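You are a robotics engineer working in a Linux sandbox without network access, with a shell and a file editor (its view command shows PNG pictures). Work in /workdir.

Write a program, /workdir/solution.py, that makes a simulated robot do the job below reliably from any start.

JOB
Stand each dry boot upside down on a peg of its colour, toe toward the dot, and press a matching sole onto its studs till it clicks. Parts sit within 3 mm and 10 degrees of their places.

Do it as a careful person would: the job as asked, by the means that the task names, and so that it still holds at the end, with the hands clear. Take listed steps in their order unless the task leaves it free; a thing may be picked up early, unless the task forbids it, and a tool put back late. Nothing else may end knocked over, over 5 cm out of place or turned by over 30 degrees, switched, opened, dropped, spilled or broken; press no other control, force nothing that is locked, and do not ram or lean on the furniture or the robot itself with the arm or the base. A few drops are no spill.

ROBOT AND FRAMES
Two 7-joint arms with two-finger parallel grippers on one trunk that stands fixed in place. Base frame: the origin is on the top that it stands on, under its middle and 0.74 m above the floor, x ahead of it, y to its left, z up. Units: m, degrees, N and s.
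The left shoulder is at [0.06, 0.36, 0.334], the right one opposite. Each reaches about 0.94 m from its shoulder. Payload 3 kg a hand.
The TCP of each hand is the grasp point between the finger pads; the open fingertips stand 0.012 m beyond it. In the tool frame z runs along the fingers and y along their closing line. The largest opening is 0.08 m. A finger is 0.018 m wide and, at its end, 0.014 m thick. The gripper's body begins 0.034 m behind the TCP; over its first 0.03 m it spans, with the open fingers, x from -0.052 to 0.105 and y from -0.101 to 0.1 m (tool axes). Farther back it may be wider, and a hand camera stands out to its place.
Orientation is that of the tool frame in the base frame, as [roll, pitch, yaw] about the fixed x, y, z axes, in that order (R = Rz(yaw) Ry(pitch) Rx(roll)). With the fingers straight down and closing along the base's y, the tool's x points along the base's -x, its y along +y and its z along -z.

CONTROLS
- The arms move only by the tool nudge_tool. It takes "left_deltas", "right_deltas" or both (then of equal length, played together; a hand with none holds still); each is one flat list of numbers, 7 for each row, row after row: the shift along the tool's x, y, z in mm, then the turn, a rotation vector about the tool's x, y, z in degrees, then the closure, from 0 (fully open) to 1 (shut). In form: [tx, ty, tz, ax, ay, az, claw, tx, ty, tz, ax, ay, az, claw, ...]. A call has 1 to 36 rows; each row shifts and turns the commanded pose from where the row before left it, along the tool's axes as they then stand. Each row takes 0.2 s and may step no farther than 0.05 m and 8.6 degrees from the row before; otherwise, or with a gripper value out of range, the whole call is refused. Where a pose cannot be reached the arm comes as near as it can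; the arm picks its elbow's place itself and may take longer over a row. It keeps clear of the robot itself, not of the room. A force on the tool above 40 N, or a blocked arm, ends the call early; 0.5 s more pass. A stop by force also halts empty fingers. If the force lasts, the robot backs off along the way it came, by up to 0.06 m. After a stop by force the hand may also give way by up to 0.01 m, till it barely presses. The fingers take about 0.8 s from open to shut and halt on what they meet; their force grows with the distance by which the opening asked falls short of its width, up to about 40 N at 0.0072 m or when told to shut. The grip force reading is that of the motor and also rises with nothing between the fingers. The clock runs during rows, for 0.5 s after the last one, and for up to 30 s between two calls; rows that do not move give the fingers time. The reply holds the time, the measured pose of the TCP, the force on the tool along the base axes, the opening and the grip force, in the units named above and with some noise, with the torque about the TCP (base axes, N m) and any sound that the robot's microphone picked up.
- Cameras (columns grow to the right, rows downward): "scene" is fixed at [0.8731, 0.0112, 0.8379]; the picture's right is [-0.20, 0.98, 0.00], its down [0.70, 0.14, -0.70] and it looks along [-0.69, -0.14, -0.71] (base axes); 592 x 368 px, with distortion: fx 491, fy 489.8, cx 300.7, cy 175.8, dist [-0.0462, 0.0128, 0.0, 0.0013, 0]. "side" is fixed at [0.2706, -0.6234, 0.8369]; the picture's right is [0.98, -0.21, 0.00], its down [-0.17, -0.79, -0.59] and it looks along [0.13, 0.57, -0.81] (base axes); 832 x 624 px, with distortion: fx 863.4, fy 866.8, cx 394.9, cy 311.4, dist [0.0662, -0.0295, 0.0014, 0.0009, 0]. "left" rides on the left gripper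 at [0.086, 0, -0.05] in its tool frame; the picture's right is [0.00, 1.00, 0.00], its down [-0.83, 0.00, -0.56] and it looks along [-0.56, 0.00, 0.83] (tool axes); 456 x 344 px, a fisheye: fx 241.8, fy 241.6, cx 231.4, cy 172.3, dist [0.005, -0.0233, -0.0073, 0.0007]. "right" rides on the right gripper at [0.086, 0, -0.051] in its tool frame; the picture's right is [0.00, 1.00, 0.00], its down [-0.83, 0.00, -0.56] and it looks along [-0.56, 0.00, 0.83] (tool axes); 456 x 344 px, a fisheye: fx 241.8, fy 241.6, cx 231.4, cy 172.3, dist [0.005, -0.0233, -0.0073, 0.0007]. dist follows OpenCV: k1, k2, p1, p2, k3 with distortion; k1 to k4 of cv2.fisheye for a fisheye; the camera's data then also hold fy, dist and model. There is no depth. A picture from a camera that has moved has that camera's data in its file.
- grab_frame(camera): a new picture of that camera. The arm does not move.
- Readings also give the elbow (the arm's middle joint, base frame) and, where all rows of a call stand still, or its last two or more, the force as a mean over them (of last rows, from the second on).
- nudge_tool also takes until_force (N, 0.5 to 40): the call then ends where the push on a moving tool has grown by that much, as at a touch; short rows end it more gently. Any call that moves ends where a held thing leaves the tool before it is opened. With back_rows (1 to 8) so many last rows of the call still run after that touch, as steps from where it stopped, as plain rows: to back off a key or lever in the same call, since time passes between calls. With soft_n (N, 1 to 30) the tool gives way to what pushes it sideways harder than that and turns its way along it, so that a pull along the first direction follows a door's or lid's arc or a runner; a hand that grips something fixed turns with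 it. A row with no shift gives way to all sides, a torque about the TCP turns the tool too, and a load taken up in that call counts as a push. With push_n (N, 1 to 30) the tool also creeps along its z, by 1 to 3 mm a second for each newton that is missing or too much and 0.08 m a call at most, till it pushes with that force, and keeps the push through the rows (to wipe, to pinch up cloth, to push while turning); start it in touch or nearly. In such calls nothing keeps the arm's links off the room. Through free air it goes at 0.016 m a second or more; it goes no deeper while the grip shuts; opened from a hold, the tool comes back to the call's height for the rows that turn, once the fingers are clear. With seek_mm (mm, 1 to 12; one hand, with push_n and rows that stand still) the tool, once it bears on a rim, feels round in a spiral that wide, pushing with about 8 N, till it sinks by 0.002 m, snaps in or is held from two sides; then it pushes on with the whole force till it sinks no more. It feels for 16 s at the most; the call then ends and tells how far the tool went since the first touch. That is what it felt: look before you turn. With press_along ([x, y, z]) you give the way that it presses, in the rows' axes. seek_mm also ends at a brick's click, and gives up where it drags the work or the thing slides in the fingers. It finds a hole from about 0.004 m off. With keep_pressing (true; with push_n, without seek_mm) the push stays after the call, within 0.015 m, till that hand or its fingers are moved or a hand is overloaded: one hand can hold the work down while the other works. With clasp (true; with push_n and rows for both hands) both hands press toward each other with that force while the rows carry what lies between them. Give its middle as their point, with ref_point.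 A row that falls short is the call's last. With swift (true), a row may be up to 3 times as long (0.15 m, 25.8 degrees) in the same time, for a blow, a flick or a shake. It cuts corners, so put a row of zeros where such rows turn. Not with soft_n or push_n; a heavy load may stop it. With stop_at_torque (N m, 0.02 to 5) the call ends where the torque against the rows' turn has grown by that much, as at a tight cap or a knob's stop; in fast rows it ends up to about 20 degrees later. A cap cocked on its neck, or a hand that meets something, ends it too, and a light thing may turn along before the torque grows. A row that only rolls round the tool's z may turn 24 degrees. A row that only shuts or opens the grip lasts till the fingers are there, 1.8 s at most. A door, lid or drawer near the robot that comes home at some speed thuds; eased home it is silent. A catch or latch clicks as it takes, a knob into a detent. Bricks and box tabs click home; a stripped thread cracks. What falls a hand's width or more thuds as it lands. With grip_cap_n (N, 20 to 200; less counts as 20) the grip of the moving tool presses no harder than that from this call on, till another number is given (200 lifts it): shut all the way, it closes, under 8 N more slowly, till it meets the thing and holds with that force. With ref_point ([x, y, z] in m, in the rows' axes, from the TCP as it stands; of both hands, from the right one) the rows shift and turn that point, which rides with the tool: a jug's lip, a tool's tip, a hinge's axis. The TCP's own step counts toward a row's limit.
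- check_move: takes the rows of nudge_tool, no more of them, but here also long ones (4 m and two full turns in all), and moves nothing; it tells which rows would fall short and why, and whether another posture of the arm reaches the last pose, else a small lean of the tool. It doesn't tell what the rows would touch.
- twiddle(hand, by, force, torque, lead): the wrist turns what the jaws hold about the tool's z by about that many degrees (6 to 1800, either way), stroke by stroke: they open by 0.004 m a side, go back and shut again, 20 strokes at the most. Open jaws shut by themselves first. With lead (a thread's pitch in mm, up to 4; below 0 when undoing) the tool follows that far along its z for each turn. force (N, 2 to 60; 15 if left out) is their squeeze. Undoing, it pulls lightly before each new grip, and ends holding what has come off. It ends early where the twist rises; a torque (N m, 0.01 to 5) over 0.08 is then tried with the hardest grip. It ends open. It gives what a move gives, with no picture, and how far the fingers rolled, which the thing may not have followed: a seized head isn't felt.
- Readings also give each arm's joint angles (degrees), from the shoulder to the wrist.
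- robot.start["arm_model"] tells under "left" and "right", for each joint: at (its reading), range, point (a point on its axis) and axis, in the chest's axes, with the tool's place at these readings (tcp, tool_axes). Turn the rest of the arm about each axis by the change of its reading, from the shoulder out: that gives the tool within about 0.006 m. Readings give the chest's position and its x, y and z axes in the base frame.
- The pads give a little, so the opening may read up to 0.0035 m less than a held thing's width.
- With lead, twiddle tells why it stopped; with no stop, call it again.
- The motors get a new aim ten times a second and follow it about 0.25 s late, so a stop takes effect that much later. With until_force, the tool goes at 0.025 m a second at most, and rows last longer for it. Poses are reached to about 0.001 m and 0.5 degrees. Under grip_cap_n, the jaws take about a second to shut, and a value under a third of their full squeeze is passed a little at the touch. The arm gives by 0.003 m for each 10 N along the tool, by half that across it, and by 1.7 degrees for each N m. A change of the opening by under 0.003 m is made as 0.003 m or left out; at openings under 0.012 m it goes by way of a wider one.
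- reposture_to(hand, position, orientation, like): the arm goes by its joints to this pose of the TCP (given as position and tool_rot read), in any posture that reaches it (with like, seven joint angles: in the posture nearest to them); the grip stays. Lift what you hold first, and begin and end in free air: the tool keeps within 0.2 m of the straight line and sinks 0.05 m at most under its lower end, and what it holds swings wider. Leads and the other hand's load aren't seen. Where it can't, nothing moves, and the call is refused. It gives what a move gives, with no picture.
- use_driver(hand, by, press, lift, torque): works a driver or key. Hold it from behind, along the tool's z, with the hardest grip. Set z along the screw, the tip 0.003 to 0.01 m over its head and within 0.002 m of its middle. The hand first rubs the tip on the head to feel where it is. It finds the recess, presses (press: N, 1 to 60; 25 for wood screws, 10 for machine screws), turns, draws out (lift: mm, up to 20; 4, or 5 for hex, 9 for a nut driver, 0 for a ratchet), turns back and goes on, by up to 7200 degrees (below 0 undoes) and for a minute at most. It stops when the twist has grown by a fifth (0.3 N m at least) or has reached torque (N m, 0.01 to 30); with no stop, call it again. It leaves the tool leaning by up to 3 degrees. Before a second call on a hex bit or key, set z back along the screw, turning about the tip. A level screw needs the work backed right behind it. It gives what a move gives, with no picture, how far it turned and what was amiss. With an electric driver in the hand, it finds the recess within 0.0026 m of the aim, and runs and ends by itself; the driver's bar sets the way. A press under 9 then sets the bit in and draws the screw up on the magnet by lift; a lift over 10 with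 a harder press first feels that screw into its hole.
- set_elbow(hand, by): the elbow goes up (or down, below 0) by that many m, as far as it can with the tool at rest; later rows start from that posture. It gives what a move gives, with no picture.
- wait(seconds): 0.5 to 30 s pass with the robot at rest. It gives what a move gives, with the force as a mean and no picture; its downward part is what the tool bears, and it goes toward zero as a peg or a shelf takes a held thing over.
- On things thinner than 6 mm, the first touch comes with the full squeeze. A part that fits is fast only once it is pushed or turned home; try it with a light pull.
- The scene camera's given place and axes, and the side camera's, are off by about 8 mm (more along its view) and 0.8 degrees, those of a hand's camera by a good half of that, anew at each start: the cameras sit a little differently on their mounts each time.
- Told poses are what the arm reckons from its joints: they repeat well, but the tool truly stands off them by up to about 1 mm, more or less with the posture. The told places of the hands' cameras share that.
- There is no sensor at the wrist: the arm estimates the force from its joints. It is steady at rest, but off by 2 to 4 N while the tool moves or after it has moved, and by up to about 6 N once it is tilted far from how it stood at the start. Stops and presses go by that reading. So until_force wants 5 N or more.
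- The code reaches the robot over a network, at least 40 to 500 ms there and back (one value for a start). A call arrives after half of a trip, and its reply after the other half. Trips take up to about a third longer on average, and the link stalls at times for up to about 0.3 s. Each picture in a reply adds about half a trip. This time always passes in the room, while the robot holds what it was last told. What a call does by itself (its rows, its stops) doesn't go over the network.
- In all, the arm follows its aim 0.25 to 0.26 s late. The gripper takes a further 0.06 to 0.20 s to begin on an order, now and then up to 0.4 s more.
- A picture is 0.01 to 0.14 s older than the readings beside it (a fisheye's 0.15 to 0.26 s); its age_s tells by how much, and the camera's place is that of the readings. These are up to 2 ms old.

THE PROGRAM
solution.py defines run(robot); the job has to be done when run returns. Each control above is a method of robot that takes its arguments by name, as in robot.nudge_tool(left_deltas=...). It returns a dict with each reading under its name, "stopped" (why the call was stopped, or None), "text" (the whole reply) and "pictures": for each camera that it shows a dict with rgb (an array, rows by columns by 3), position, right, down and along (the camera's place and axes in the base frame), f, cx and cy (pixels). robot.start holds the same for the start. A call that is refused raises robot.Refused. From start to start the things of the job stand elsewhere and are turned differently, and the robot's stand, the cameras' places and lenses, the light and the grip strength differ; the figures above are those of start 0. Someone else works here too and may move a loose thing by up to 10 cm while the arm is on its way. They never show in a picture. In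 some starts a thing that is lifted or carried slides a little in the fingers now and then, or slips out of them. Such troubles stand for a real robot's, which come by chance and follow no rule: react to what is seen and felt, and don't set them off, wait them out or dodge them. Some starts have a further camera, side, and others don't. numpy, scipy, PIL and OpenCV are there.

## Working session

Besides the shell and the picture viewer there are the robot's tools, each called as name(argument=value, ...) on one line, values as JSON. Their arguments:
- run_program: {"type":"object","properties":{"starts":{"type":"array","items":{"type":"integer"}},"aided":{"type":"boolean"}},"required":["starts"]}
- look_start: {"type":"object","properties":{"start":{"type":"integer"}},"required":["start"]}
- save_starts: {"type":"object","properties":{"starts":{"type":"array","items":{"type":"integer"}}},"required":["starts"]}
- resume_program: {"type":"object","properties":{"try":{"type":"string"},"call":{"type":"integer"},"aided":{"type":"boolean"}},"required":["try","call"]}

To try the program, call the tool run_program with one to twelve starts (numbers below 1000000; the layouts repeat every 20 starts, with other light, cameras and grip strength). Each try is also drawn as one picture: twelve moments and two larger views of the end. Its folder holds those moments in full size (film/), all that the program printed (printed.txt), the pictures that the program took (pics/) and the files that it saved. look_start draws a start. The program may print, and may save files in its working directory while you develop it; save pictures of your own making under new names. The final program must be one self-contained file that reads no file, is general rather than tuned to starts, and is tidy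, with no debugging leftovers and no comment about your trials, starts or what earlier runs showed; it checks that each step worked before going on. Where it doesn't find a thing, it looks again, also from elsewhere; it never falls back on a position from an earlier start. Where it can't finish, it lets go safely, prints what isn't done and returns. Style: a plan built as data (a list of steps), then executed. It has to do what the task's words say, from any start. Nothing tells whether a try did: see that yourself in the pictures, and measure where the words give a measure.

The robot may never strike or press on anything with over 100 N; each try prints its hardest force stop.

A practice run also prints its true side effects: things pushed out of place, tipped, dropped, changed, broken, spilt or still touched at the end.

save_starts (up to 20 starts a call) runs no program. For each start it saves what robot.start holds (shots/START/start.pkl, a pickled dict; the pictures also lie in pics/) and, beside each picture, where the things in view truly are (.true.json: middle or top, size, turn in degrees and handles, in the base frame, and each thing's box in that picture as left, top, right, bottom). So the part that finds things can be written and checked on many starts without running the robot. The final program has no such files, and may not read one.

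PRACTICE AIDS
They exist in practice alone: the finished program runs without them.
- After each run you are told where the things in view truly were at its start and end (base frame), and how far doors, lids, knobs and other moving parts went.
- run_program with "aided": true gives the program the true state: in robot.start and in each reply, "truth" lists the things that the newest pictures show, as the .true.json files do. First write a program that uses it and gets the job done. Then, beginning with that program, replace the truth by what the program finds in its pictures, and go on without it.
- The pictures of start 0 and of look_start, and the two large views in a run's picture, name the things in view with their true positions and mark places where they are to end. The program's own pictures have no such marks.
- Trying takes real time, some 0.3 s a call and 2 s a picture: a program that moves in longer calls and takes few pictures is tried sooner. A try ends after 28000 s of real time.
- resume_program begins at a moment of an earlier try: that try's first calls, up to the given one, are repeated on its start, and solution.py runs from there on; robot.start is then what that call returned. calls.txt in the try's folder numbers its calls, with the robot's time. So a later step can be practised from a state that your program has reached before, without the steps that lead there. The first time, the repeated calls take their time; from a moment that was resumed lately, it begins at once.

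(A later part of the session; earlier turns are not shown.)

```bash
cd /workdir && sed -n 560,1100p solution.py
```

```text
class Trouble(Exception):
    """A step did not work out."""


class NoWay(Trouble):
    """An arm could not be brought to a pose."""


class Moved(Trouble):
    """The block, or a part on it, is not where it was."""


class Missing(Trouble):
    """A part was not found in several searches of the whole table."""


class Part:
    """A boot or a sole: where it was last seen and how well, and the peg that it has gone to."""

    def __init__(self, kind, pose, quality=1.0):
        self.kind, self.pose, self.quality, self.peg = kind, pose, quality, None

    @property
    def middle(self):
        return carry(self.pose, self.kind.middle)


class Room:
    """The things on the table. The block's frame lies on its top, with x from the pegs toward the dots."""

    def __init__(self):
        self.mat, self.block, self.colours, self.parts = None, None, None, []

    def peg(self, index):
        """The frame at the foot of a peg."""
        return self.block @ frame(pos=[PEG_X, PEG_YS[index], 0])

    def loose(self, kind=None):
        return [part for part in self.parts if part.peg is None and kind in (None, part.kind)]

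    def at_pegs(self):
        return [part for part in self.parts if part.peg is not None]

    def mounted(self, kind):
        """The parts of a kind that are in their places, by peg."""
        return {part.peg: part for part in self.at_pegs() if part.kind is kind}

    def tops(self):
        """The uppermost part at each peg that has one."""
        soles_last = sorted(self.at_pegs(), key=lambda part: not part.kind.is_boot)
        return list({part.peg: part for part in soles_last}.values())

    def place_for(self, kind, peg):
        """The pose in which a part is to end at a peg."""
        if kind.is_boot:
            return self.peg(peg) @ frame(turn(X, 180), SEAT[kind] * Z)
        boot = BOOT_FOR[self.colours[peg]]
        return self.peg(peg) @ frame(pos=[boot.joints.mean() - kind.joints.mean(), 0, SEAT[boot]])

    def peg_under(self, part):
        """The peg at whose place a part hangs, however it is turned; or None."""
        return next((peg for peg in range(4) if gap(self.place_for(part.kind, peg), part.pose)[0] < 0.015), None)

    def sits_well(self, part):
        """Whether a part at a peg was last seen in its place, allowing for the lean that a boot takes there."""
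        allowed = (0.005, 9) if part.kind.is_boot else (0.004, 8)
        return np.all(np.less(gap(self.place_for(part.kind, part.peg), part.pose), allowed))

    def move_block(self, block):
        for part in self.at_pegs():
            part.pose = block @ inverse(self.block) @ part.pose
        self.block = block

    @staticmethod
    def outline(parts):
        return np.vstack([carry_balls(part.pose, part.kind.balls) for part in parts] + [np.zeros((0, 4))])

    def support(self, point):
        """The height of the flat top that lies under a point."""
        for pose, half in ((self.block, BLOCK_HALF), (self.mat, MAT_HALF)):
            if np.all(np.abs(carry(inverse(pose), point)[:2]) < half):
                return pose[2, 3]
        return 0.0

    def fixed_distance(self, points):
        """Distance to the table, the wall, the things at the side, the robot's pole, the mat and the block."""
        near = [points[..., 2], points[..., 0] + 0.26,
                box_distance(points, [-0.1, -0.85, 0], [0.25, 0.3, 0.26]),
                np.maximum(np.hypot(points[..., 0], points[..., 1]) - 0.051, points[..., 2] - 0.05),
                rod_distance(points, [0, 0, 0], [0, 0, 0.06], 0.042),
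                box_distance(points, [-0.027, 0, 0.093], [0.098, 0.023, 0.009]) - 0.005,
                rod_distance(points, [-0.005, 0, 0.1], [-0.16, 0, 0.8], 0.027)]
        if self.block is None:
            return np.min(near + [points[..., 2] - 0.11], 0)
        on_block = carry(inverse(self.block), points)
        near += [box_distance(carry(inverse(self.mat), points), -0.02 * Z, np.r_[MAT_HALF + 0.001, 0.02]),
                 box_distance(on_block, -0.02 * Z, np.r_[BLOCK_HALF + 0.001, 0.02])]
        near += [rod_distance(on_block, [PEG_X, y, 0], [PEG_X, y, PEG_TOP - BLOCK_TOP - 0.003], 0.005) for y in PEG_YS]
        return np.min(near, 0)

    def is_open(self, point, eye):
        """Whether nothing fixed, and no part at a peg, hides a place from an eye."""
        line = point + np.arange(0.008, min(0.2, np.linalg.norm(eye - point)), 0.004)[:, None] * unit(eye - point)
        return np.all(self.fixed_distance(line) > 0) and np.all(ball_distance(line, self.outline(self.at_pegs())) > 0)

    def clearance(self, outline, skip=(), others=()):
        """For each stack of balls, its distance from the room, from the parts not skipped and from other balls."""
        things = np.vstack([self.outline([part for part in self.parts if part not in skip]), *others])
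        points = outline[..., :3]
        return (np.minimum(self.fixed_distance(points), ball_distance(points, things)) - outline[..., 3]).min(-1)


def hand_outline(opening, load=None):
    """Balls round a hand in the tool's frame; load is a held part's kind and its pose in that frame."""
    held = [] if load is None else [carry_balls(load[1], load[0].balls)]
    return np.vstack([HAND_BALLS, finger_balls(opening)] + held)


BODY, BARE = len(HAND_BALLS), len(hand_outline(0))
BEST_MERIT, GOOD_MERIT, FAIR_MERIT = 265, 235, 215


class Planner:
    """Postures and paths of one arm among the things of the room and the balls round the other arm."""

    def __init__(self, arm, room, outline, others, skip, shunned):
        self.arm, self.room, self.outline, self.others = arm, room, outline, others
        self.skip, self.shunned = skip, shunned

    def hand_clearance(self, poses):
        outline = carry_balls(poses, self.outline)
        guard = self.arm.guard_distance(outline[..., :BARE, :3]) - outline[..., :BARE, 3]
        standing = self.room.outline(self.room.at_pegs())
        body = ball_distance(outline[..., :BODY, :3], standing) - outline[..., :BODY, 3] - 0.005
        whole = self.room.clearance(outline, self.skip, [self.others, self.arm.column])
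        return np.min([whole, guard.min(-1), body.min(-1)], 0)

    def link_clearance(self, joints):
        """How far the links are from the room and from the arm's own body, each less a margin."""
        links = self.arm.outline(joints)
        lower = np.concatenate([links[:, 13:], carry_balls(self.arm.reach(joints), HAND_BALLS)], 1)[:, :, None]
        upper = links[:, None, :7]
        own = np.linalg.norm(lower[..., :3] - upper[..., :3], axis=-1) - lower[..., 3] - upper[..., 3]
        column = ball_distance(links[:, 7:, :3], self.arm.column) - links[:, 7:, 3]
        outside = self.room.clearance(links[:, 3:], self.skip, [self.others]) - 0.008
        return outside, np.minimum(own.min((1, 2)) - 0.026, column.min(1) - 0.045)

    def postures(self, pose, near=None, pull=0.25):
        """The clear postures at a pose and their merits, best first."""
        joints = self.arm.postures(pose, 2.0)
        joints = joints[self.arm.slack(joints) > 4]
        if not len(joints):
            return joints, np.zeros(0)
        outside, own = self.link_clearance(joints)
        agility, elbow = self.arm.agility(joints), self.arm.outline(joints)[:, 8, 2]
        merit = (3 * np.minimum(self.arm.slack(joints), 16) + 1000 * np.minimum(outside, 0.04)
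                 + 1000 * np.minimum(own, 0.025) + 430 * np.minimum(agility, 0.07) + 200 * elbow
                 - 0.3 * np.abs(joints[:, 2]) - 0.4 * np.maximum(np.abs(joints[:, 4]) - 90, 0))
        if near is not None:
            merit = merit - pull * np.abs(joints - near).max(1)
        order = [i for i in np.argsort(-merit) if min(outside[i], own[i], agility[i] - 0.012) > 0]
        return joints[order], merit[order]

    def follow(self, poses, near=None, pull=0.25):
        """Merit and joint angles for poses that the arm can go through one after the other, or None."""
        if self.hand_clearance(np.array(poses)).min() < 0:
            return None
        if any(np.all(np.less(gap(pose, bad), (0.01, 20))) for pose in poses for bad in self.shunned):
            return None
        options = []
        for pose in poses:
            options.append(self.postures(pose, None if options else near, pull))
            if not len(options[-1][0]):
                return None
        best = None
        for first, merit in zip(*options[0]):
            chain = [first]
            for (joints, _), a, b in zip(options[1:], poses, poses[1:]):
                change = np.abs(joints - chain[-1]).max(1)
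                distance, angle = gap(a, b)
                if change.min() > 8 + 400 * distance + 1.5 * angle:
                    break
                chain.append(joints[change.argmin()])
            else:
                best = merit, chain
                break
        return best

    def move_test(self, ends, widest):
        """A test for even joint moves; the farther from both ends, the more clearance it asks, up to the widest."""
        tips = self.arm.reach(ends)
        outside, own = self.link_clearance(ends)
        at_ends = np.minimum(outside, self.hand_clearance(tips))

        @functools.lru_cache(None)
        def clear(a, b):
            joints = np.linspace(a, b, 3 + int(np.abs(np.subtract(a, b)).max() / 3))
            poses = self.arm.reach(joints)
            away = cdist(poses[:, :3, 3], tips[:, :3, 3])
            wanted = np.minimum((np.minimum(0.6 * at_ends, at_ends - 0.001) + 4 * widest * away).min(1), widest)
            if np.any(self.hand_clearance(poses) < wanted):
                return False
            outside, from_self = self.link_clearance(joints)
            return np.all(outside > wanted) and from_self.min() > min(own.min(), 0) - 0.002

        return clear

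    def plain_route(self, start, goal, clear):
        """The shortest of the routes that go straight, or up, over by at most one bend, and down; or None."""
        def raised(joints):
            found, pose = [joints], self.arm.reach(np.array(joints))
            for lift in (0.08 * Z, 0.16 * Z, 0.12 * Z + 0.06 * X):
                options = self.postures(shifted(pose, lift), joints, pull=3)[0]
                found += [tuple(options[0])] if len(options) else []
            return found

        def length(path):
            joints = np.array(path)
            return (np.linalg.norm(np.diff(joints[:, :6], axis=0), axis=1).sum()
                    + 200 * np.linalg.norm(np.diff(self.arm.reach(joints)[:, :3, 3], axis=0), axis=1).sum())

        if clear(start, goal):
            return [start, goal]
        legs = [(a, b) for a in raised(start) if clear(start, a) for b in raised(goal) if clear(b, goal)]
        random = np.random.default_rng(0)
        paths = [[start, a, b, goal] for a, b in legs]
        for _ in range(150):
            a, b = legs[random.integers(len(legs))] if legs else (start, goal)
            via = np.add(a, b) / 2 + random.normal(size=7) * [25, 25, 25, 25, 30, 35, 30]
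            paths.append([start, a, tuple(np.clip(via, self.arm.low + 8, self.arm.high - 8)), b, goal])
        return next((path for path in sorted(paths, key=length) if all(map(clear, path, path[1:]))), None)

    def searched_route(self, start, goal, clear):
        """A route from growing trees of clear moves from both ends till they meet; or None."""
        random, trees = np.random.default_rng(0), [[[start]], [[goal]]]
        for attempt in range(1500):
            tree, other = trees[attempt % 2], trees[1 - attempt % 2]
            aim = random.uniform(self.arm.low + 8, self.arm.high - 8)
            branch = tree[cdist([aim], [path[-1] for path in tree]).argmin()]
            stride = min(random.uniform(8, 60), np.linalg.norm(aim - branch[-1]))
            tip = tuple(branch[-1] + stride * unit(aim - branch[-1]))
            if clear(branch[-1], tip):
                tree.append(branch + [tip])
                facing = other[cdist([tip], [path[-1] for path in other]).argmin()]
                if clear(tip, facing[-1]):
                    path = tree[-1] + facing[::-1]
                    path, short = path[::-1] if attempt % 2 else path, [0]
                    while short[-1] < len(path) - 1:
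                        later = range(len(path) - 1, short[-1], -1)
                        short.append(next(i for i in later if clear(path[short[-1]], path[i])))
                    return [path[i] for i in short]
        return None

    def route(self, start, goal):
        """Postures between which the joints can move evenly from start to goal."""
        for widest, way in itertools.product((0.025, 0.01), (self.plain_route, self.searched_route)):
            path = way(tuple(start), tuple(goal), self.move_test(np.array([start, goal]), widest))
            if path:
                return [np.array(b) for a, b in zip(path, path[1:]) if a != b] or [goal]
        raise NoWay("no route was found")

    def pieces(self, start, goal):
        """An even joint move cut into pieces along which the tool goes nearly straight, and has room to go straight."""
        poses = self.arm.reach(np.linspace(start, goal, 12))
        tips = poses[:, :3, 3]
        stray = rod_distance(tips, tips[0], tips[-1] + 1e-6, 0).max()
        room = self.hand_clearance(np.array([between(poses[0], poses[-1], share) for share in np.linspace(0, 1, 12)]))
        level = tips[:, 2].min() > min(tips[0, 2], tips[-1, 2]) - 0.025
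        if stray < 0.004 or stray < 0.12 and level and room.min() >= min(0.02, room[0], room[-1]) - 0.003:
            return [goal]
        return self.pieces(start, (start + goal) / 2) + self.pieces((start + goal) / 2, goal)


# ---------------------------------------------------------------- the hands

WIDEST = 0.08
PLAY, SMALL_PLAY = 0.005, 0.0035


class Hand:
    """One arm with its gripper and its camera."""

    def __init__(self, cell, name):
        self.cell, self.name, self.side = cell, name, 1 if name == "left" else -1
        start = cell.readings
        self.arm = Arm(start["arm_model"][name], frame(np.array(start["chest axes"]).T, start["chest position"]))
        picture = start["pictures"][name]
        axes = Rotation.from_matrix(np.c_[picture["right"], picture["down"], picture["along"]]).as_matrix()
        self.camera = Camera(inverse(self.pose) @ frame(axes, picture["position"]))
        self.closure = 1 - self.opening / WIDEST
        self.part, self.grip, self.hold, self.grip_width = None, None, None, 0.0
        self.shunned = []
        self.home = frame(turn(Z, 20 * self.side) @ DOWN, [0.44, 0.52 * self.side, 0.36])
        self.home_joints = self.planner(others=np.zeros((0, 4))).postures(self.home)[0][0]

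    def reading(self, what):
        return self.cell.readings[f"{self.name}_{what}"]

    @property
    def pose(self):
        rot = Rotation.from_euler("xyz", self.reading("tool_rot"), degrees=True).as_matrix()
        return frame(rot, self.reading("position"))

    @property
    def joints(self):
        return np.array(self.reading("joint angles"))

    @property
    def opening(self):
        return self.reading("opening")

    @property
    def other(self):
        return next(hand for hand in self.cell.hands if hand is not self)

    def own_outline(self, opening=None):
        return hand_outline(opening or self.opening, self.part and (self.part.kind, self.hold))

    def outline(self, joints=None, own=None):
        """Balls round the whole arm, as it stands or in another posture."""
        pose = self.pose if joints is None else self.arm.reach(joints)
        return np.vstack([self.arm.column, self.arm.outline(self.joints if joints is None else joints),
                          carry_balls(pose, self.own_outline() if own is None else own)])

    def planner(self, own=None, others=None, skip=()):
        return Planner(self.arm, self.cell.room, self.own_outline() if own is None else own,
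                       self.other.outline() if others is None else others, skip, self.shunned)

    def planner_alone(self, own=None, skip=()):
        """A planner for the time when the other arm is parked."""
        return self.planner(own, self.other.outline(self.other.home_joints), skip)

    def order(self, rows, **options):
        """Play rows of shift (mm) and turn (degrees) at the present closure; tells why they stopped, if they did."""
        for first in range(0, len(rows), 36):
            deltas = [float(value) for row in rows[first:first + 36] for value in (*row, self.closure)]
            if self.cell.ask("nudge_tool", **{self.name + "_deltas": deltas}, **options):
                break
        return self.cell.readings["stopped"]

    def move(self, target, step=0.02, **options):
        """Go to a pose in a straight line."""
        distance, angle = gap(self.pose, target)
        count = max(1, math.ceil(distance / step), math.ceil(angle / 6))
        poses = [between(self.pose, target, share) for share in np.linspace(0, 1, count + 1)]
        rows = [untwist(inverse(a) @ b) * np.repeat([1000, 180 / math.pi], 3) for a, b in zip(poses, poses[1:])]
        return self.order(rows + [np.zeros(6)], **options)

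    def settle(self, target, within=0.0005, step=0.02):
        """Go to a pose through free air and work off what the joints fall short by."""
        for _ in range(5):
            if self.move(target, step, until_force=12):
                raise Trouble(f"the {self.name} hand met something on its way")
            distance, angle = gap(self.pose, target)
            if distance < within and angle < 0.5 + 300 * within:
                return
        if distance > within + 0.002:
            raise Trouble(f"the {self.name} arm does not get to its place")

    def swing(self, joints, pose, halvings=4):
        """One even move of the joints; one that the robot refuses is made in two halves."""
        angles = Rotation.from_matrix(pose[:3, :3]).as_euler("xyz", degrees=True)
        try:
            if self.cell.ask("reposture_to", hand=self.name, position=pose[:3, 3].tolist(),
                             orientation=angles.tolist(), like=joints.tolist()):
                raise Trouble(f"the {self.name} arm was stopped on its way")
        except NoWay:
            if not halvings:
                raise
            half = (self.joints + joints) / 2
            self.swing(half, self.arm.reach(half), halvings - 1)
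            self.swing(joints, pose, halvings - 1)

    def go(self, target, joints):
        """Go to a pose and posture by the joints, on a way that keeps clear of everything.

        A pose that is not reached is shunned for the rest of the step."""
        planner = self.planner()
        with contextlib.suppress(NoWay):
            for _ in range(3):
                route = planner.route(self.joints, joints)
                for leg in [piece for a, b in zip([self.joints] + route, route) for piece in planner.pieces(a, b)]:
                    self.swing(leg, target if np.array_equal(leg, joints) else self.arm.reach(leg))
                    if np.abs(self.joints - leg).max() > 25:
                        break
                if np.all(np.less(gap(self.pose, target), (0.005, 3))):
                    return
        self.shunned.append(target)
        raise NoWay(f"no clear way for the {self.name} arm")

    def open(self, width):
        self.closure = 1 - min(width, WIDEST) / WIDEST
        self.order([np.zeros(6)])

    def shut(self, force):
        self.closure = 1.0
        self.order([np.zeros(6)], grip_cap_n=force)

    def look(self):
        self.cell.ask("wait", seconds=0.5)
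        picture = self.cell.robot.grab_frame(camera=self.name)["pictures"][self.name]
        return View(picture, self.pose, self.opening, self.camera)

    def best_view(self, poses, near=None, dislike=3.0):
        """Merit, pose and joint angles of the handiest of some poses, the earlier ones preferred; or None."""
        planner, found = self.planner_alone(), []
        for rank, pose in enumerate(poses):
            if any(merit > BEST_MERIT - dislike * rank for merit, _, _ in found):
                break
            room = planner.hand_clearance(pose)
            reached = room > 0.008 and planner.follow([pose], *((self.joints, 0.25) if near is None else (near, 2)))
            if reached:
                found.append((reached[0] - dislike * rank - 1000 * max(0.02 - room, 0), pose, reached[1][0]))
        return max(found, key=lambda option: option[0], default=None)

    def view(self, poses, near=None):
        """A list with a picture from one of the poses, or an empty list if none can be had."""
        found = self.best_view(poses, near)
        if found is None:
            return []
        self.other.park()
        try:
            self.go(*found[1:])
        except NoWay as trouble:
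            print(f"a view was left out: {trouble}")
            return []
        return [self.look()]

    def park(self):
        if gap(self.pose, self.home)[0] > 0.01:
            self.go(self.home, self.home_joints)

    def take(self, part, grip):
        """Shut on a part that lies between the fingers, which centres and squares it."""
        self.shut(30 if part.kind.is_boot else 200)
        if abs(self.opening - grip.width) > 0.004:
            self.open(grip.width + 2 * PLAY)
            raise Trouble(f"the fingers missed the {part.kind.name}")
        off = untwist(inverse(self.pose) @ part.pose @ grip.pose)
        self.hold = twist(off * [1, 0, 1, 1, 1, 0]) @ inverse(grip.pose)
        self.part, self.grip, self.grip_width = part, grip, self.opening
        if part in self.cell.room.parts:
            self.cell.room.parts.remove(part)

    def release(self, play=PLAY):
        """Open the fingers a little; the part that they held is returned with its pose."""
        part, self.part = self.part, None
        part.pose = self.pose @ self.hold
        self.open(self.grip_width + 2 * play)
        return part

    def check_grip(self):
        """If the fingers have run empty, reckon that their part lies beneath them."""
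        if self.part and self.opening < 0.6 * self.grip_width:
            room, part, self.part = self.cell.room, self.part, None
            below = carry(self.pose @ self.hold, part.kind.middle) * [1, 1, 0]
            room.parts.append(Part(part.kind, frame(part.kind.rests[0], below + (room.support(below) + 0.005) * Z)))
            raise Trouble(f"the {part.kind.name} slipped out of the {self.name} hand")


def viewpoint(target, distance, azimuth, elevation):
    """The tool's pose that points its camera at a target."""
    rot = turn(Z, azimuth) @ turn(Y, elevation - 56) @ DOWN
    return frame(rot, target - rot @ (distance * np.array([-0.56, 0, 0.83]) + CAMERA_IN_TOOL))


class Cell:
    """The robot, its latest readings and what is known of the room."""

    def __init__(self, robot):
        self.robot, self.readings, self.clicked = robot, robot.start, False
        self.room, self.overviews, self.tried = Room(), 0, []
        self.hands = [Hand(self, name) for name in HANDS]

    def ask(self, control, **arguments):
        """Call a control; tells why it was stopped, if it was."""
        try:
            self.readings = getattr(self.robot, control)(**arguments)
        except self.robot.Refused as refusal:
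            raise NoWay(f"{control} was refused: {refusal}") from refusal
        self.clicked |= any(word in str(self.readings.get("heard")) for word in ("snap", "click"))
        for hand in self.hands:
            hand.check_grip()
        return self.readings["stopped"]


# ---------------------------------------------------------------- finding the mat, the block and its marks

PLAN_CORNER, PLAN_GRAIN, PLAN_SIZE = np.array([0.0, -0.55]), 0.002, (320, 550)
MARKS = np.array([[x, y, 0] for x in (DOT_X, PEG_X) for y in PEG_YS])
MARK_RADII = np.repeat([0.005, 0.008], len(PEG_YS))


def balance(camera, views):
    """Take the mat, the one big bluish thing before the robot, for the camera's grey."""
    tints = []
    for view in views:
        pixels = view.project(np.mgrid[0.16:0.5:0.005, -0.3:0.3:0.005, MAT_TOP:1].reshape(3, -1).T)[None]
        tints.append(sample(view.raw_tint, pixels)[0][sample(view.free, pixels)[0] > 0])
    tints = np.vstack(tints)
    camera.white = np.median(tints[tints[:, 1] > np.percentile(tints[:, 1], 85) - 0.05], 0)


def ground_plan(views, colour, z):
    """Seen from above, how much each place at a height has a colour, as a mean over the views."""
    grid = np.mgrid[:PLAN_SIZE[0], :PLAN_SIZE[1]].transpose(1, 2, 0) * PLAN_GRAIN + PLAN_CORNER
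    grid = np.dstack([grid, np.full(PLAN_SIZE, z)])
    total, count = np.zeros(PLAN_SIZE), 1e-3
    for view in views:
        pixels = view.project(grid)
        weight = sample(view.free, pixels) / np.sum((grid - view.eye) ** 2, -1) ** 2
        total, count = total + weight * sample(view.likeness(colour), pixels), count + weight
    return (total / count).astype(np.float32)


def on_plan(plan, points):
    return sample(plan, (points[..., 1::-1] - PLAN_CORNER[::-1]) / PLAN_GRAIN)


def best_overlay(layers, pose):
    """The level pose near a given one at which weighted points score highest on their plans, and that score."""
    steps = np.mgrid[-3:4, -3:4, -3:4].reshape(3, -1).T
    for size in (0.004, 0.0015, 0.0005):
        poses = np.array([shifted(pose, [x, y, 0]) @ frame(turn(Z, 300 * yaw)) for x, y, yaw in size * steps])
        score = sum(on_plan(plan, carry_balls(poses, points)) @ points[:, 3] for plan, points in layers)
        pose = poses[score.argmax()]
    return pose, score.max()


def border(half):
    """Points just within a rectangle's sides, weighing 1 in all, and just without, weighing -1."""
    corners = np.array([[1, 1, 0], [1, -1, 0], [-1, -1, 0], [-1, 1, 0], [1, 1, 0]])
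    return np.vstack([balls(a * np.r_[half + out, 0], b * np.r_[half + out, 0], -np.sign(out) / 160, 20)
                      for out in (-0.004, -0.0015, 0.0015, 0.004) for a, b in zip(corners, corners[1:])])


def rectangle(plan, half, z):
    """The middle and the turn at which a rectangle best fills a patch of the plan, with y along its length."""
    size = int(2.4 * half.max() / PLAN_GRAIN) | 1
    offsets = (np.mgrid[:size, :size].transpose(1, 2, 0) - size // 2) * PLAN_GRAIN
```

```bash
cd /workdir && sed -n 1100,1560p solution.py
```

```text
    offsets = (np.mgrid[:size, :size].transpose(1, 2, 0) - size // 2) * PLAN_GRAIN
    found = []
    for yaw in range(-90, 90, 5):
        beyond = (np.abs(offsets @ turn(Z, yaw)[:2, :2]) - half).max(-1)
        inside, around = beyond < 0, (beyond > 0) & (beyond < 0.02)
        stencil = (inside / inside.sum() - around / around.sum()).astype(np.float32)
        score = cv2.filter2D(plan, -1, stencil, borderType=cv2.BORDER_CONSTANT)
        place = np.array(np.unravel_index(score.argmax(), score.shape)) * PLAN_GRAIN + PLAN_CORNER
        found.append((score.max(), frame(turn(Z, yaw), np.r_[place, z])))
    return max(found, key=lambda option: option[0])[1]


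def find_mat(views):
    plan = np.maximum(ground_plan(views, "mat", MAT_TOP), ground_plan(views, "blue", MAT_TOP))
    pose, score = best_overlay([(plan, border(MAT_HALF))], rectangle(plan, MAT_HALF, MAT_TOP))
    if score < 0.15:
        raise Trouble("the mat was not found")
    return pose


def rough_blocks(views):
    """The two frames, half a turn apart, that the block may have."""
    wood, blue, pink = (ground_plan(views, colour, BLOCK_TOP) for colour in ("wood", "blue", "pink"))
    marked = cv2.GaussianBlur(np.maximum(blue, pink), (0, 0), 1.5)
    spots = np.c_[MARKS, np.full(len(MARKS), 0.25)]
    pose, score = best_overlay([(wood, border(BLOCK_HALF)), (marked, spots)], rectangle(wood, BLOCK_HALF, BLOCK_TOP))
    if score < 0.3:
        raise Trouble("the peg block was not found")
    return [pose, pose @ frame(turn(Z, 180), (PEG_X + DOT_X) * X)]


def peg_colours(block, views):
    dots = carry(block, MARKS[:len(PEG_YS)])
    bluer = sum(sample(view.likeness("blue") - view.likeness("pink"), view.project(dots)[None])[0] for view in views)
    return ["blue" if value > 0 else "pink" for value in bluer]


def strongest(view, likeness, centre, reach):
    """The middle of the strongest spot within reach of a level place."""
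    offsets = np.mgrid[-24:25, -24:25, 0:1][..., 0].transpose(1, 2, 0) * 0.001
    patch = cv2.GaussianBlur(sample(likeness, view.project(centre + offsets)), (0, 0), 4)
    patch = patch * (np.linalg.norm(offsets, axis=-1) < reach)
    return centre + offsets.reshape(-1, 3)[patch.argmax()] if patch.max() > 0.15 else centre


def fit_marks(block, views, camera=None, yaw_spread=5.0):
    """Fit the block's frame, and the camera's mount if one is given, to the rims of the dots and rings.

    Returns the frame and, for each mark, the share of its rim that lies where it should."""
    start, values = block, np.zeros(11)
    spread = np.r_[0.01, 0.01, 0.001 if camera else 0.0004, math.radians(yaw_spread), 0.0003, [0.006] * 3, [0.01] * 3]
    free = 11 if camera else 5

    def place(values):
        if camera:
            camera.mount = camera.told_mount @ twist(values[5:])
        return shifted(start, values[:3]) @ twist([0, 0, 0, 0, 0, values[3]])

    def misses(values, rims):
        block = place(values)
        return np.concatenate([np.linalg.norm(view.on_level(pixels, block[2, 3]) - carry(block, MARKS[index]), axis=1)
                               - MARK_RADII[index] - values[4] for view, pixels, index in rims])

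    likenesses = [view.likeness("mark") for view in views]
    for reach, scale in ((0.004, 0.006), (0.004, 0.0015), (0.002, 0.0004), (0.0012, 0.0003)):
        rims = []
        for view, likeness in zip(views, likenesses):
            centres = carry(block, MARKS)
            if camera and scale > 0.005:
                coloured = np.maximum(view.likeness("blue"), view.likeness("pink"))
                centres = [strongest(view, coloured, centre, 0.017) for centre in centres]
            found = [view.disc_edges(likeness, centre, radius, reach) for centre, radius in zip(centres, MARK_RADII)]
            rims.append((view, np.vstack(found), np.repeat(np.arange(len(MARKS)), [len(pixels) for pixels in found])))
        if sum(len(rim[1]) for rim in rims) < 12:
            return start, np.zeros(len(MARKS))

        def residuals(some):
            miss = misses(np.r_[some, values[free:]], rims) / scale
            return np.r_[miss / np.sqrt(1 + miss ** 2), some / spread[:free]]

        values[:free] = least_squares(residuals, values[:free], x_scale=spread[:free], max_nfev=20).x
        block = place(values)
    fitting = np.abs(misses(values, rims)) < 0.0006
    return block, np.bincount(np.concatenate([rim[2] for rim in rims]), fitting, len(MARKS)) / (28 * len(views))


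# ---------------------------------------------------------------- finding the loose parts

LIKELY, SURE = 0.3, 0.5
NEAR, VIEW_PLAY = 0.035, 0.0006
ARM_FOOT = 0.06, 0.36


def nearest_views(views, room, point, count=3):
    """The views, nearest first, in which nothing hides a place."""
    around = point + 0.008 * np.vstack([np.eye(3), -np.eye(3)])
    views = [view for view in views if view.sees(around).all() and room.is_open(point, view.eye)]
    return sorted(views, key=lambda view: np.linalg.norm(view.eye - point))[:count]


def sightings(kind, views, room):
    """Places with a spot of about the part's colour and size, the plainest first."""
    plan = ground_plan(views, kind.colour, 0.016 if kind.is_boot else 0.009)
    spots = cv2.GaussianBlur(plan, (0, 0), 3.5) - cv2.GaussianBlur(plan, (0, 0), 11)
    peaks = np.argwhere((spots == cv2.dilate(spots, np.ones((17, 17)))) & (spots > 0.1))
    places = [np.r_[peak * PLAN_GRAIN + PLAN_CORNER, 0] for peak in sorted(peaks, key=lambda peak: -spots[tuple(peak)])]
    places = [place + (room.support(place) + 0.008) * Z for place in places]
    return [place for place in places
            if room.fixed_distance(place) > 0 and np.linalg.norm(np.abs(place[:2]) - ARM_FOOT) > 0.08]


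def spread_at_rest(pose, across, height, tilt, yaw):
    """A prior's spread in the part's axes, from that in the room's."""
    upward = pose[2, :3] ** 2
    return np.r_[across + (height - across) * upward, tilt + (yaw - tilt) * upward]


def standing_out(kind, pose, views):
    """How much more the part's outline holds of its colour than a band round it does, on the whole and anywhere."""
    values = []
    for view in views:
        mask, likeness = kind.silhouette(pose, view), view.likeness(kind.colour)
        away = cv2.distanceTransform(1 - mask, cv2.DIST_L2, 3)
        inside = likeness[mask * view.free > 0]
        band = likeness[(away > 2.5) & (away < 3 + 0.005 / view.pixel_size(pose[:3, 3])) & (view.free > 0)]
        if len(band) and len(inside):
            values.append(inside.mean() - (band.mean() + np.percentile(band, 93)) / 2)
    return np.mean(values) if values else 0.0


def resting_poses(kind, place, views, room):
    """For each way in which a part can lie or lean near a place, the two poses that best cover its colour."""
    likenesses = [view.likeness(kind.colour).astype(np.float32) for view in views]
    shifts, yaws = np.mgrid[-3:4, -3:4, 0:1].reshape(3, -1).T * 0.003, np.arange(0, 360, 15)
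    rests = [(rest, room.support(place)) for rest in kind.rests]
    if not kind.is_boot:
        lowest = min(room.support(place + 0.02 * way) for way in (X, -X, Y, -Y))
        rests += [(turn(axis, lean), lowest) for axis in (X, Y) for lean in (22, -22)]
    for rest, level in rests:
        middle = np.r_[place[:2], level - kind.lowest(frame(rest, -rest @ kind.middle))]
        rots = turn(Z, yaws) @ rest
        points = ((kind.filling - kind.middle) @ rots.transpose(0, 2, 1))[:, None] + (middle + shifts)[:, None]
        score = sum(sample(likeness, view.project(points.reshape(-1, len(kind.filling), 3))).mean(1)
                    for view, likeness in zip(views, likenesses)).reshape(len(yaws), -1)
        best = score.max(1).argmax()
        far = np.abs((yaws - yaws[best] + 180) % 360 - 180) > 80
        for index in (best, (score.max(1) * far).argmax()):
            yield frame(rots[index], middle + shifts[score[index].argmax()] - rots[index] @ kind.middle)


def identify(kind, place, views, room):
    """The pose of a part that rests near a place, from trying every way it can lie, and how well it fits."""
    def fitted(start, across, yaw, reach):
        pose, quality = fit(kind, start, spread_at_rest(start, across, 3, 8, yaw), views, reach, VIEW_PLAY)
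        on_edge = not kind.is_boot and abs(pose[2, 2]) < 0.7
        return pose, quality * (0.8 if on_edge else 1)

    found = [fitted(start, 6, 15, 0.005) for start in resting_poses(kind, place, views, room)]
    found += [fitted(start, 3, 8, 0.004) for start in likes(kind, best_of(found)[0])]
    pose, quality = best_of(found)
    return pose, quality * ramp(standing_out(kind, pose, views), 0.1, 0.4)


def likes(kind, pose):
    """A pose, and those in which a sole has nearly the same outline."""
    if kind.is_boot:
        return [pose]
    middle = frame(pos=0.0036 * Z)
    return [pose] + [pose @ middle @ frame(turn(axis, 180)) @ inverse(middle) for axis in (X, Y, Z)]


def laid_flat(kind, pose, room):
    """The pose set down on the top beneath it, if it is all but there."""
    middle = carry(pose, kind.middle)
    level = room.support(middle)
    if not kind.is_boot and pose[2, 2] > math.cos(math.radians(9)) and abs(pose[2, 3] - level) < 0.003:
        return frame(turn(Z, heading(pose[:3, 0])), np.r_[pose[:2, 3], level])
    sunk = level - kind.lowest(pose)
    return shifted(pose, sunk * Z) if 0 < sunk < 0.003 else pose


def lying(kind, views, room):
    """The parts of a kind that lie about and are not yet known."""
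    def unexplained():
        return [view.without(room.at_pegs() + room.loose(kind)) for view in views]

    for place in sightings(kind, unexplained(), room)[:5]:
        seen = nearest_views(unexplained(), room, place)
        if seen:
            pose, quality = identify(kind, place, seen, room)
            yield Part(kind, laid_flat(kind, pose, room), quality)


def caught(kind, views, room):
    """The parts of a kind that hang at a peg without having been put there."""
    for peg in range(4):
        place = room.place_for(kind, peg)
        seen = nearest_views(views, room, place[:3, 3] + 0.012 * Z, 2)
        if seen and sum(part.peg == peg for part in room.parts) == (0 if kind.is_boot else 1):
            turned = [place @ frame(turn(Z, yaw)) for yaw in range(0, 360, 20)]
            starts = turned if kind.is_boot else [shifted(place, STUD * Z)]
            start = max(starts, key=lambda start: standing_out(kind, start, seen))
            if standing_out(kind, start, seen) > 0.2:
                pose, quality = fit(kind, start, (4, 4, 4, 10, 10, 15), seen, 0.006)
                yield Part(kind, pose, quality * ramp(standing_out(kind, pose, seen), 0.1, 0.4))


def take_stock(room, views, doubted=None):
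    """Bring the list of loose parts up to date; a doubted one and its like close by are measured anew."""
    for part in room.loose():
        seen = nearest_views(views, room, part.middle, 2)
        again = doubted and part.kind is doubted.kind and np.linalg.norm(part.middle - doubted.middle) < NEAR
        if again or seen and standing_out(part.kind, part.pose, seen) < 0.1:
            room.parts.remove(part)
    for kind in KINDS:
        for part in itertools.chain(caught(kind, views, room), lying(kind, views, room)):
            known = [old.middle for old in room.parts if old.kind is kind]
            if part.quality > LIKELY and all(np.linalg.norm(part.middle - middle) > 0.012 for middle in known):
                room.parts.append(part)


# ---------------------------------------------------------------- grips, and which hand uses which

Grip = collections.namedtuple("Grip", "pose width cost")
Pick = collections.namedtuple("Pick", "merit hand grip joints")
Drag = collections.namedtuple("Drag", "merit hand tool shift joints")


def final_grip(kind):
    """The grip by the sides in which a part goes onto its place, the camera behind the heel."""
    if kind.is_boot:
        return Grip(frame(turn(Z, 180), [kind.joints.mean(), 0, -0.001]), kind.width, 0)
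    return Grip(frame(DOWN, [-0.001, 0, 0.0135]), kind.width, 0)


@functools.lru_cache(None)
def all_grips(kind):
    """Grips from every side, as the tool's pose in the part's frame."""
    if kind.is_boot:
        shaft, foot = 1.42 * kind.width * Z, kind.joints.mean() * X + 0.005 * Z
        closings = [(X, shaft, kind.width + 0.0015, 0), (Y, shaft, kind.width, 5), (Y, foot, kind.width, 5),
                    (X, foot, 1.96 * kind.width, 25), (Z, (kind.height - STUD) / 2 * Z, kind.height + STUD, 50)]
        depths = (0.0045, 0.008)
    else:
        closings = [(Y, 0.0036 * Z, kind.width, 0), (X, 0.0036 * Z, kind.length, 20)]
        depths = (0.003, 0.007, 0.0099, 0.0115)
    grips = []
    for (axis, middle, width, cost), sign, angle in itertools.product(closings, (1, -1), range(0, 360, 15)):
        along = turn(axis, angle) @ np.roll(axis, 1)
        rot = np.c_[np.cross(sign * axis, along), sign * axis, along]
        for depth, aside in itertools.product(depths, (0, 0.005, -0.005)):
            pose = frame(rot, middle - rot @ [aside, 0, depth])
            outline = carry_balls(pose, np.vstack([hand_outline(width + 2 * PLAY), finger_balls(width + 0.003)]))
            if (kind.distance(outline[:, :3]) - outline[:, 3]).min() > 0.0003:
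                grips.append(Grip(pose, width, cost + 1500 * abs(aside) + 2e5 * (depth - 0.004) ** 2))
    return grips


@functools.lru_cache(None)
def giving_grips(kind):
    """The grips that leave room for the other hand to take the part by its final grip."""
    final = final_grip(kind)
    taker = np.vstack([carry_balls(backed(final.pose, back), hand_outline(final.width + 3 * PLAY))
                       for back in (0, 0.02)])
    grips = []
    for grip in all_grips(kind):
        giver = carry_balls(grip.pose, hand_outline(grip.width + 2 * PLAY))
        room = (ball_distance(giver[:, :3], taker) - giver[:, 3]).min()
        body = (ball_distance(giver[:BODY, :3], taker) - HAND_BALLS[:, 3]).min()
        if room > 0.002 and body > 0.006:
            grips.append(grip._replace(cost=grip.cost + 1500 * max(0.018 - body, 0)))
    return grips


def above(tool, back=0.05):
    """From a grip's pose, the pose at which the camera and not the fingers stands over the part."""
    return tool @ frame(pos=[-0.068, 0, -back])


def plan_picks(hands, part, grips, count=1, skip=()):
    """The best ways to take a part up by one of the grips, as many for each hand as asked."""
    tools = np.array([part.pose @ grip.pose for grip in grips])
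    costs = np.array([grip.cost for grip in grips]) + 0.4 * np.degrees(np.arccos(np.clip(-tools[:, 2, 2], -1, 1)))
    picks = []
    for hand in hands:
        body, found, tried = hand.planner_alone(HAND_BALLS, [part, *skip]), [], set()
        for width in {grip.width for grip in grips}:
            planner = hand.planner_alone(hand_outline(width + 2 * PLAY), [part, *skip])
            chosen = np.flatnonzero([grip.width == width for grip in grips] & (tools[:, 2, 2] < -0.6))
            if len(chosen):
                way_in = [backed(tools[chosen], back) for back in (0, 0.01, 0.02, 0.04)]
                clear = np.min([planner.hand_clearance(poses) for poses in way_in], 0) > 0.0006
                tight = 2000 * np.maximum(0.008 - body.hand_clearance(tools[chosen]), 0)
                found += [(costs[index] + more, index, planner) for index, more in zip(chosen[clear], tight[clear])]
        own = []
        for cost, index, planner in sorted(found, key=lambda option: option[:2]):
            way = tuple(np.round(tools[index, :3, :3].ravel(), 2))
            if way in tried or sum(pick.merit > BEST_MERIT - cost for pick in own) >= count:
                continue
            tried.add(way)
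            reached = planner.follow([backed(tools[index], 0.04), tools[index], shifted(tools[index], 0.06 * Z)])
            if reached:
                own.append(Pick(reached[0] - cost, hand, grips[index], reached[1][0]))
        picks += sorted(own, key=lambda pick: -pick.merit)[:count]
    return sorted(picks, key=lambda pick: -pick.merit)


def plan_peg(hand, kind, pegs):
    """The merit and number of the peg that a hand serves best with a part in its final grip, or None."""
    room, grip, found = hand.cell.room, final_grip(kind), []
    for peg in pegs:
        tool = room.place_for(kind, peg) @ grip.pose
        planner = hand.planner_alone(hand_outline(grip.width), [part for part in room.parts if part.peg == peg])
        reached = planner.follow([backed(tool, 0.06), tool])
        if reached and planner.follow([above(tool, 0.06)]):
            found.append((reached[0], peg))
    return max(found, default=None)


def plan_meeting(giver, kind, hold, width):
    """Where a part that one hand holds can be handed over: its pose there and both arms' joint angles, or None."""
    taker, grip, mat = giver.other, final_grip(kind), giver.cell.room.mat
    to_giver, to_taker = -hold[2, :3], -grip.pose[:3, 2]
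    across = unit(to_giver - to_taker) * giver.side
    upward = unit(to_giver + to_taker + 0.01 * np.cross(across, X + Y + Z))
    upward = unit(upward - (upward @ across) * across)
    level = np.array([np.cross(across, upward), across, upward])
    rolls = (0, 20, -20) if to_giver @ to_taker > -0.8 else range(0, 360, 45)
    places, best = ((0.05, 0.15), (0.09, 0.19), (0.15, 0.2)), None
    for (forward, height), roll, yaw in itertools.product(places, rolls, (0, 25, -25)):
        pose = frame(turn(Z, yaw) @ turn(Y, roll) @ level, [mat[0, 3] + forward, mat[1, 3] / 2, height])
        giving, taking = pose @ inverse(hold), pose @ grip.pose
        planner = giver.planner_alone(hand_outline(width, (kind, hold)))
        gives = planner.hand_clearance(giving) > 0.015 and planner.follow([giving, backed(giving, 0.06)])
        if not gives:
            continue
        planner = taker.planner(hand_outline(grip.width + 3 * PLAY), giver.outline(gives[1][0], hand_outline(width)))
        takes = planner.follow([backed(taking, 0.05), taking])
        if takes and (best is None or min(gives[0], takes[0]) - 100 * forward > best[0]):
            best = min(gives[0], takes[0]) - 100 * forward, pose, gives[1][0], takes[1][0]
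            if best[0] > GOOD_MERIT:
                break
    return best and best[1:]


def plan_fetch(cell, part, pegs, least=FAIR_MERIT):
    """How to get a part into its final grip: the pick, whether it is then handed over, and the peg; or None."""
    kind, found = part.kind, []
    at_peg = {hand: plan_peg(hand, kind, pegs) for hand in cell.hands}
    if kind.is_boot or part.pose[2, 2] > 0.999:
        for pick in plan_picks([hand for hand in cell.hands if at_peg[hand]], part, [final_grip(kind)]):
            found.append((min(pick.merit, at_peg[pick.hand][0]), pick, False, at_peg[pick.hand][1]))
    if all(option[0] < least for option in found) and (kind.is_boot or part.pose[2, 2] < 0.5):
        for pick in plan_picks([hand for hand in cell.hands if at_peg[hand.other]], part, giving_grips(kind)):
            found.append((min(pick.merit, at_peg[pick.hand.other][0]), pick, True, at_peg[pick.hand.other][1]))
    for merit, pick, handed, peg in sorted(found, key=lambda option: -option[0]):
        if merit >= least and (not handed or plan_meeting(pick.hand, kind, inverse(pick.grip.pose), pick.grip.width)):
            return pick, handed, peg
    return None


def plan_put_down(hand, kind, hold, width, pegs=(), lean=0):
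    """A free place on the mat for a held part, if possible one from which it can be fetched.

    Returns the tool's pose there and the joint angles over it, or None. With a lean the tool stands more upright
    by so many degrees than it would with the part lying flat."""
    cell, room = hand.cell, hand.cell.room
    spots = [carry(room.mat, [x, y, 0]) for x in (0.055, 0.0, -0.055) for y in np.arange(-0.21, 0.22, 0.035)]
    spots = [spot for spot in spots if room.clearance(np.r_[spot + 0.04 * Z, 0.0][None]) > 0.031
             and ball_distance(spot, room.outline(room.loose())) > 0.045]
    spots.sort(key=lambda spot: np.linalg.norm(spot[:2] - [0.4, 0.04 * hand.side]))
    rest = max(kind.rests, key=lambda rest: -(rest @ hold[2, :3])[2])
    rest = turn(unit(np.cross(rest @ hold[2, :3], -Z)), lean) @ rest
    planner, found = hand.planner_alone(hand_outline(width + 2 * PLAY)), []
    for spot, yaw in itertools.product(spots[:8], range(0, 360, 45)):
        pose = frame(turn(Z, yaw) @ rest, spot - turn(Z, yaw) @ rest @ kind.middle)
        pose = shifted(pose, (MAT_TOP - kind.lowest(pose)) * Z)
        tool = pose @ inverse(hold)
        tool = shifted(tool, np.clip(0.001 - planner.hand_clearance(tool), 0, 0.004 + 0.0002 * lean) * Z)
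        reached = planner.follow([shifted(tool, 0.06 * Z), tool, backed(tool, 0.04)], hand.joints)
        if reached:
            found.append((reached[0], pose, tool, reached[1][0]))
    found.sort(key=lambda option: -option[0])
    best, ease = found[0] if found else None, 0
    for option in found[:30] if pegs and not lean else ():
        plan = plan_fetch(cell, Part(kind, option[1]), pegs)
        if plan and plan[0].merit > ease:
            best, ease = option, plan[0].merit
            if ease > GOOD_MERIT:
                break
    return best and best[2:]


@functools.lru_cache(None)
def fingertip_poses():
    """Poses of a shut hand, upright or leaning, whose lowest fingertip edge lies at the origin."""
    leans = [np.eye(3)] + [turn(turn(Z, way) @ X, lean) for lean in (8, 16, 24, 32) for way in range(0, 360, 45)]
    poses = []
    for lean, yaw in itertools.product(leans, range(0, 360, 10)):
        rot = lean @ turn(Z, yaw) @ DOWN
        tips = finger_balls(0)[:, :3] @ rot.T
        poses.append(frame(rot, 0.002 * Z - tips[tips[:, 2] < tips[:, 2].min() + 0.0005].mean(0)))
    return np.array(poses)


def plan_drag(cell, part, least=0):
    """How a fingertip can draw a sole that lies flat to a place where its grip has at least some merit, or None."""
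    room, kind, level = cell.room, part.kind, cell.room.support(part.middle)
    if kind.is_boot or abs(part.pose[2, 2]) < 0.98:
        return None
    spots = carry(part.pose, np.outer([-0.35, 0, 0.35], kind.length * X)) * [1, 1, 0] + (level + 0.007) * Z
    tools = np.vstack([shifted(fingertip_poses(), spot) for spot in spots])
    whole, body = (cell.hands[0].planner_alone(own, [part]).hand_clearance for own in (hand_outline(0), HAND_BALLS))
    tools, found = tools[np.minimum(whole(tools), whole(backed(tools, 0.04))) > 0.001], []
    for length, way in itertools.product((0.04, 0.07, 0.1), range(0, 360, 30) if len(tools) else ()):
        shift = length * turn(Z, way) @ X
        steps = np.linspace(0, 1, 9)[:, None] * shift
        swept = carry_balls(np.array([shifted(part.pose, step) for step in steps[1:]]), kind.balls)
        swept[..., 2] = level + swept[..., 3] + 0.003
        end = part.middle + 1.3 * shift
        if (room.clearance(swept, [part], [hand.arm.column for hand in cell.hands]).min() < 0.002
                or abs(room.support(end) - level) > 0.002 or end[0] < min(0.09, part.middle[0]) - 0.001):
            continue
        free = np.min([body(shifted(tools, step)) for step in [*steps, shift + 0.03 * Z]], 0)
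        drags = []
        for hand, index in itertools.product(cell.hands, np.argsort(0.005 * tools[:, 2, 2] - free)[:5]):
            tool = tools[index]
            path = [backed(tool, 0.04), tool] + [shifted(tool, step) for step in (shift / 2, shift, shift + 0.04 * Z)]
            reached = hand.planner_alone(hand_outline(0), [part]).follow(path)
            if reached:
                drags.append(Drag(reached[0] + 3000 * min(free[index], 0.012), hand, tool, shift, reached[1][0]))
        if drags:
            picks = plan_picks(cell.hands, Part(kind, shifted(part.pose, shift)), all_grips(kind), skip=[part])
            roomy = np.mean(body(shifted(fingertip_poses(), end)) > 0)
            ease = min(picks[0].merit, GOOD_MERIT) if picks else 100 * roomy
            drag = max(drags, key=lambda drag: drag.merit)
            if ease > least:
                found.append((ease + 0.3 * drag.merit - 50 * length, drag))
    return max(found, key=lambda option: option[0])[1] if found else None


# ---------------------------------------------------------------- looking

# Viewpoints of the left hand, mirrored for the right: x, y, azimuth, elevation over the table;
# azimuth, elevation, distance round the block.
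OVER_THE_TABLE = ((0.42, 0.25, 130, 70), (0.20, 0.25, 180, 50), (0.25, 0.04, 180, 60), (0.25, 0.0, 70, 65))
ALL_ROUND = ((180, 62, 0.2), (120, 86, 0.17), (70, 64, 0.18), (0, 88, 0.16), (0, 62, 0.19), (-60, 75, 0.17))
FROM_THE_FRONT = ((180, 58, 0.22), (140, 62, 0.22), (90, 80, 0.22))


def overview(cell):
    """Pictures of the whole table from both hands, each time from other places."""
    swing, views = (0, 40, -40)[cell.overviews % 3], []
    cell.overviews += 1
    for hand in cell.hands:
        if not hand.part and hand.opening < 0.07:
            hand.open(WIDEST)
        for x, y, azimuth, elevation in OVER_THE_TABLE:
            target = np.array([x, y * hand.side, 0])
            views += hand.view([viewpoint(target, 0.34, (azimuth + swing + more) * -hand.side, elevation)
                                for more in (0, 25, -25, 50, -50)])
```

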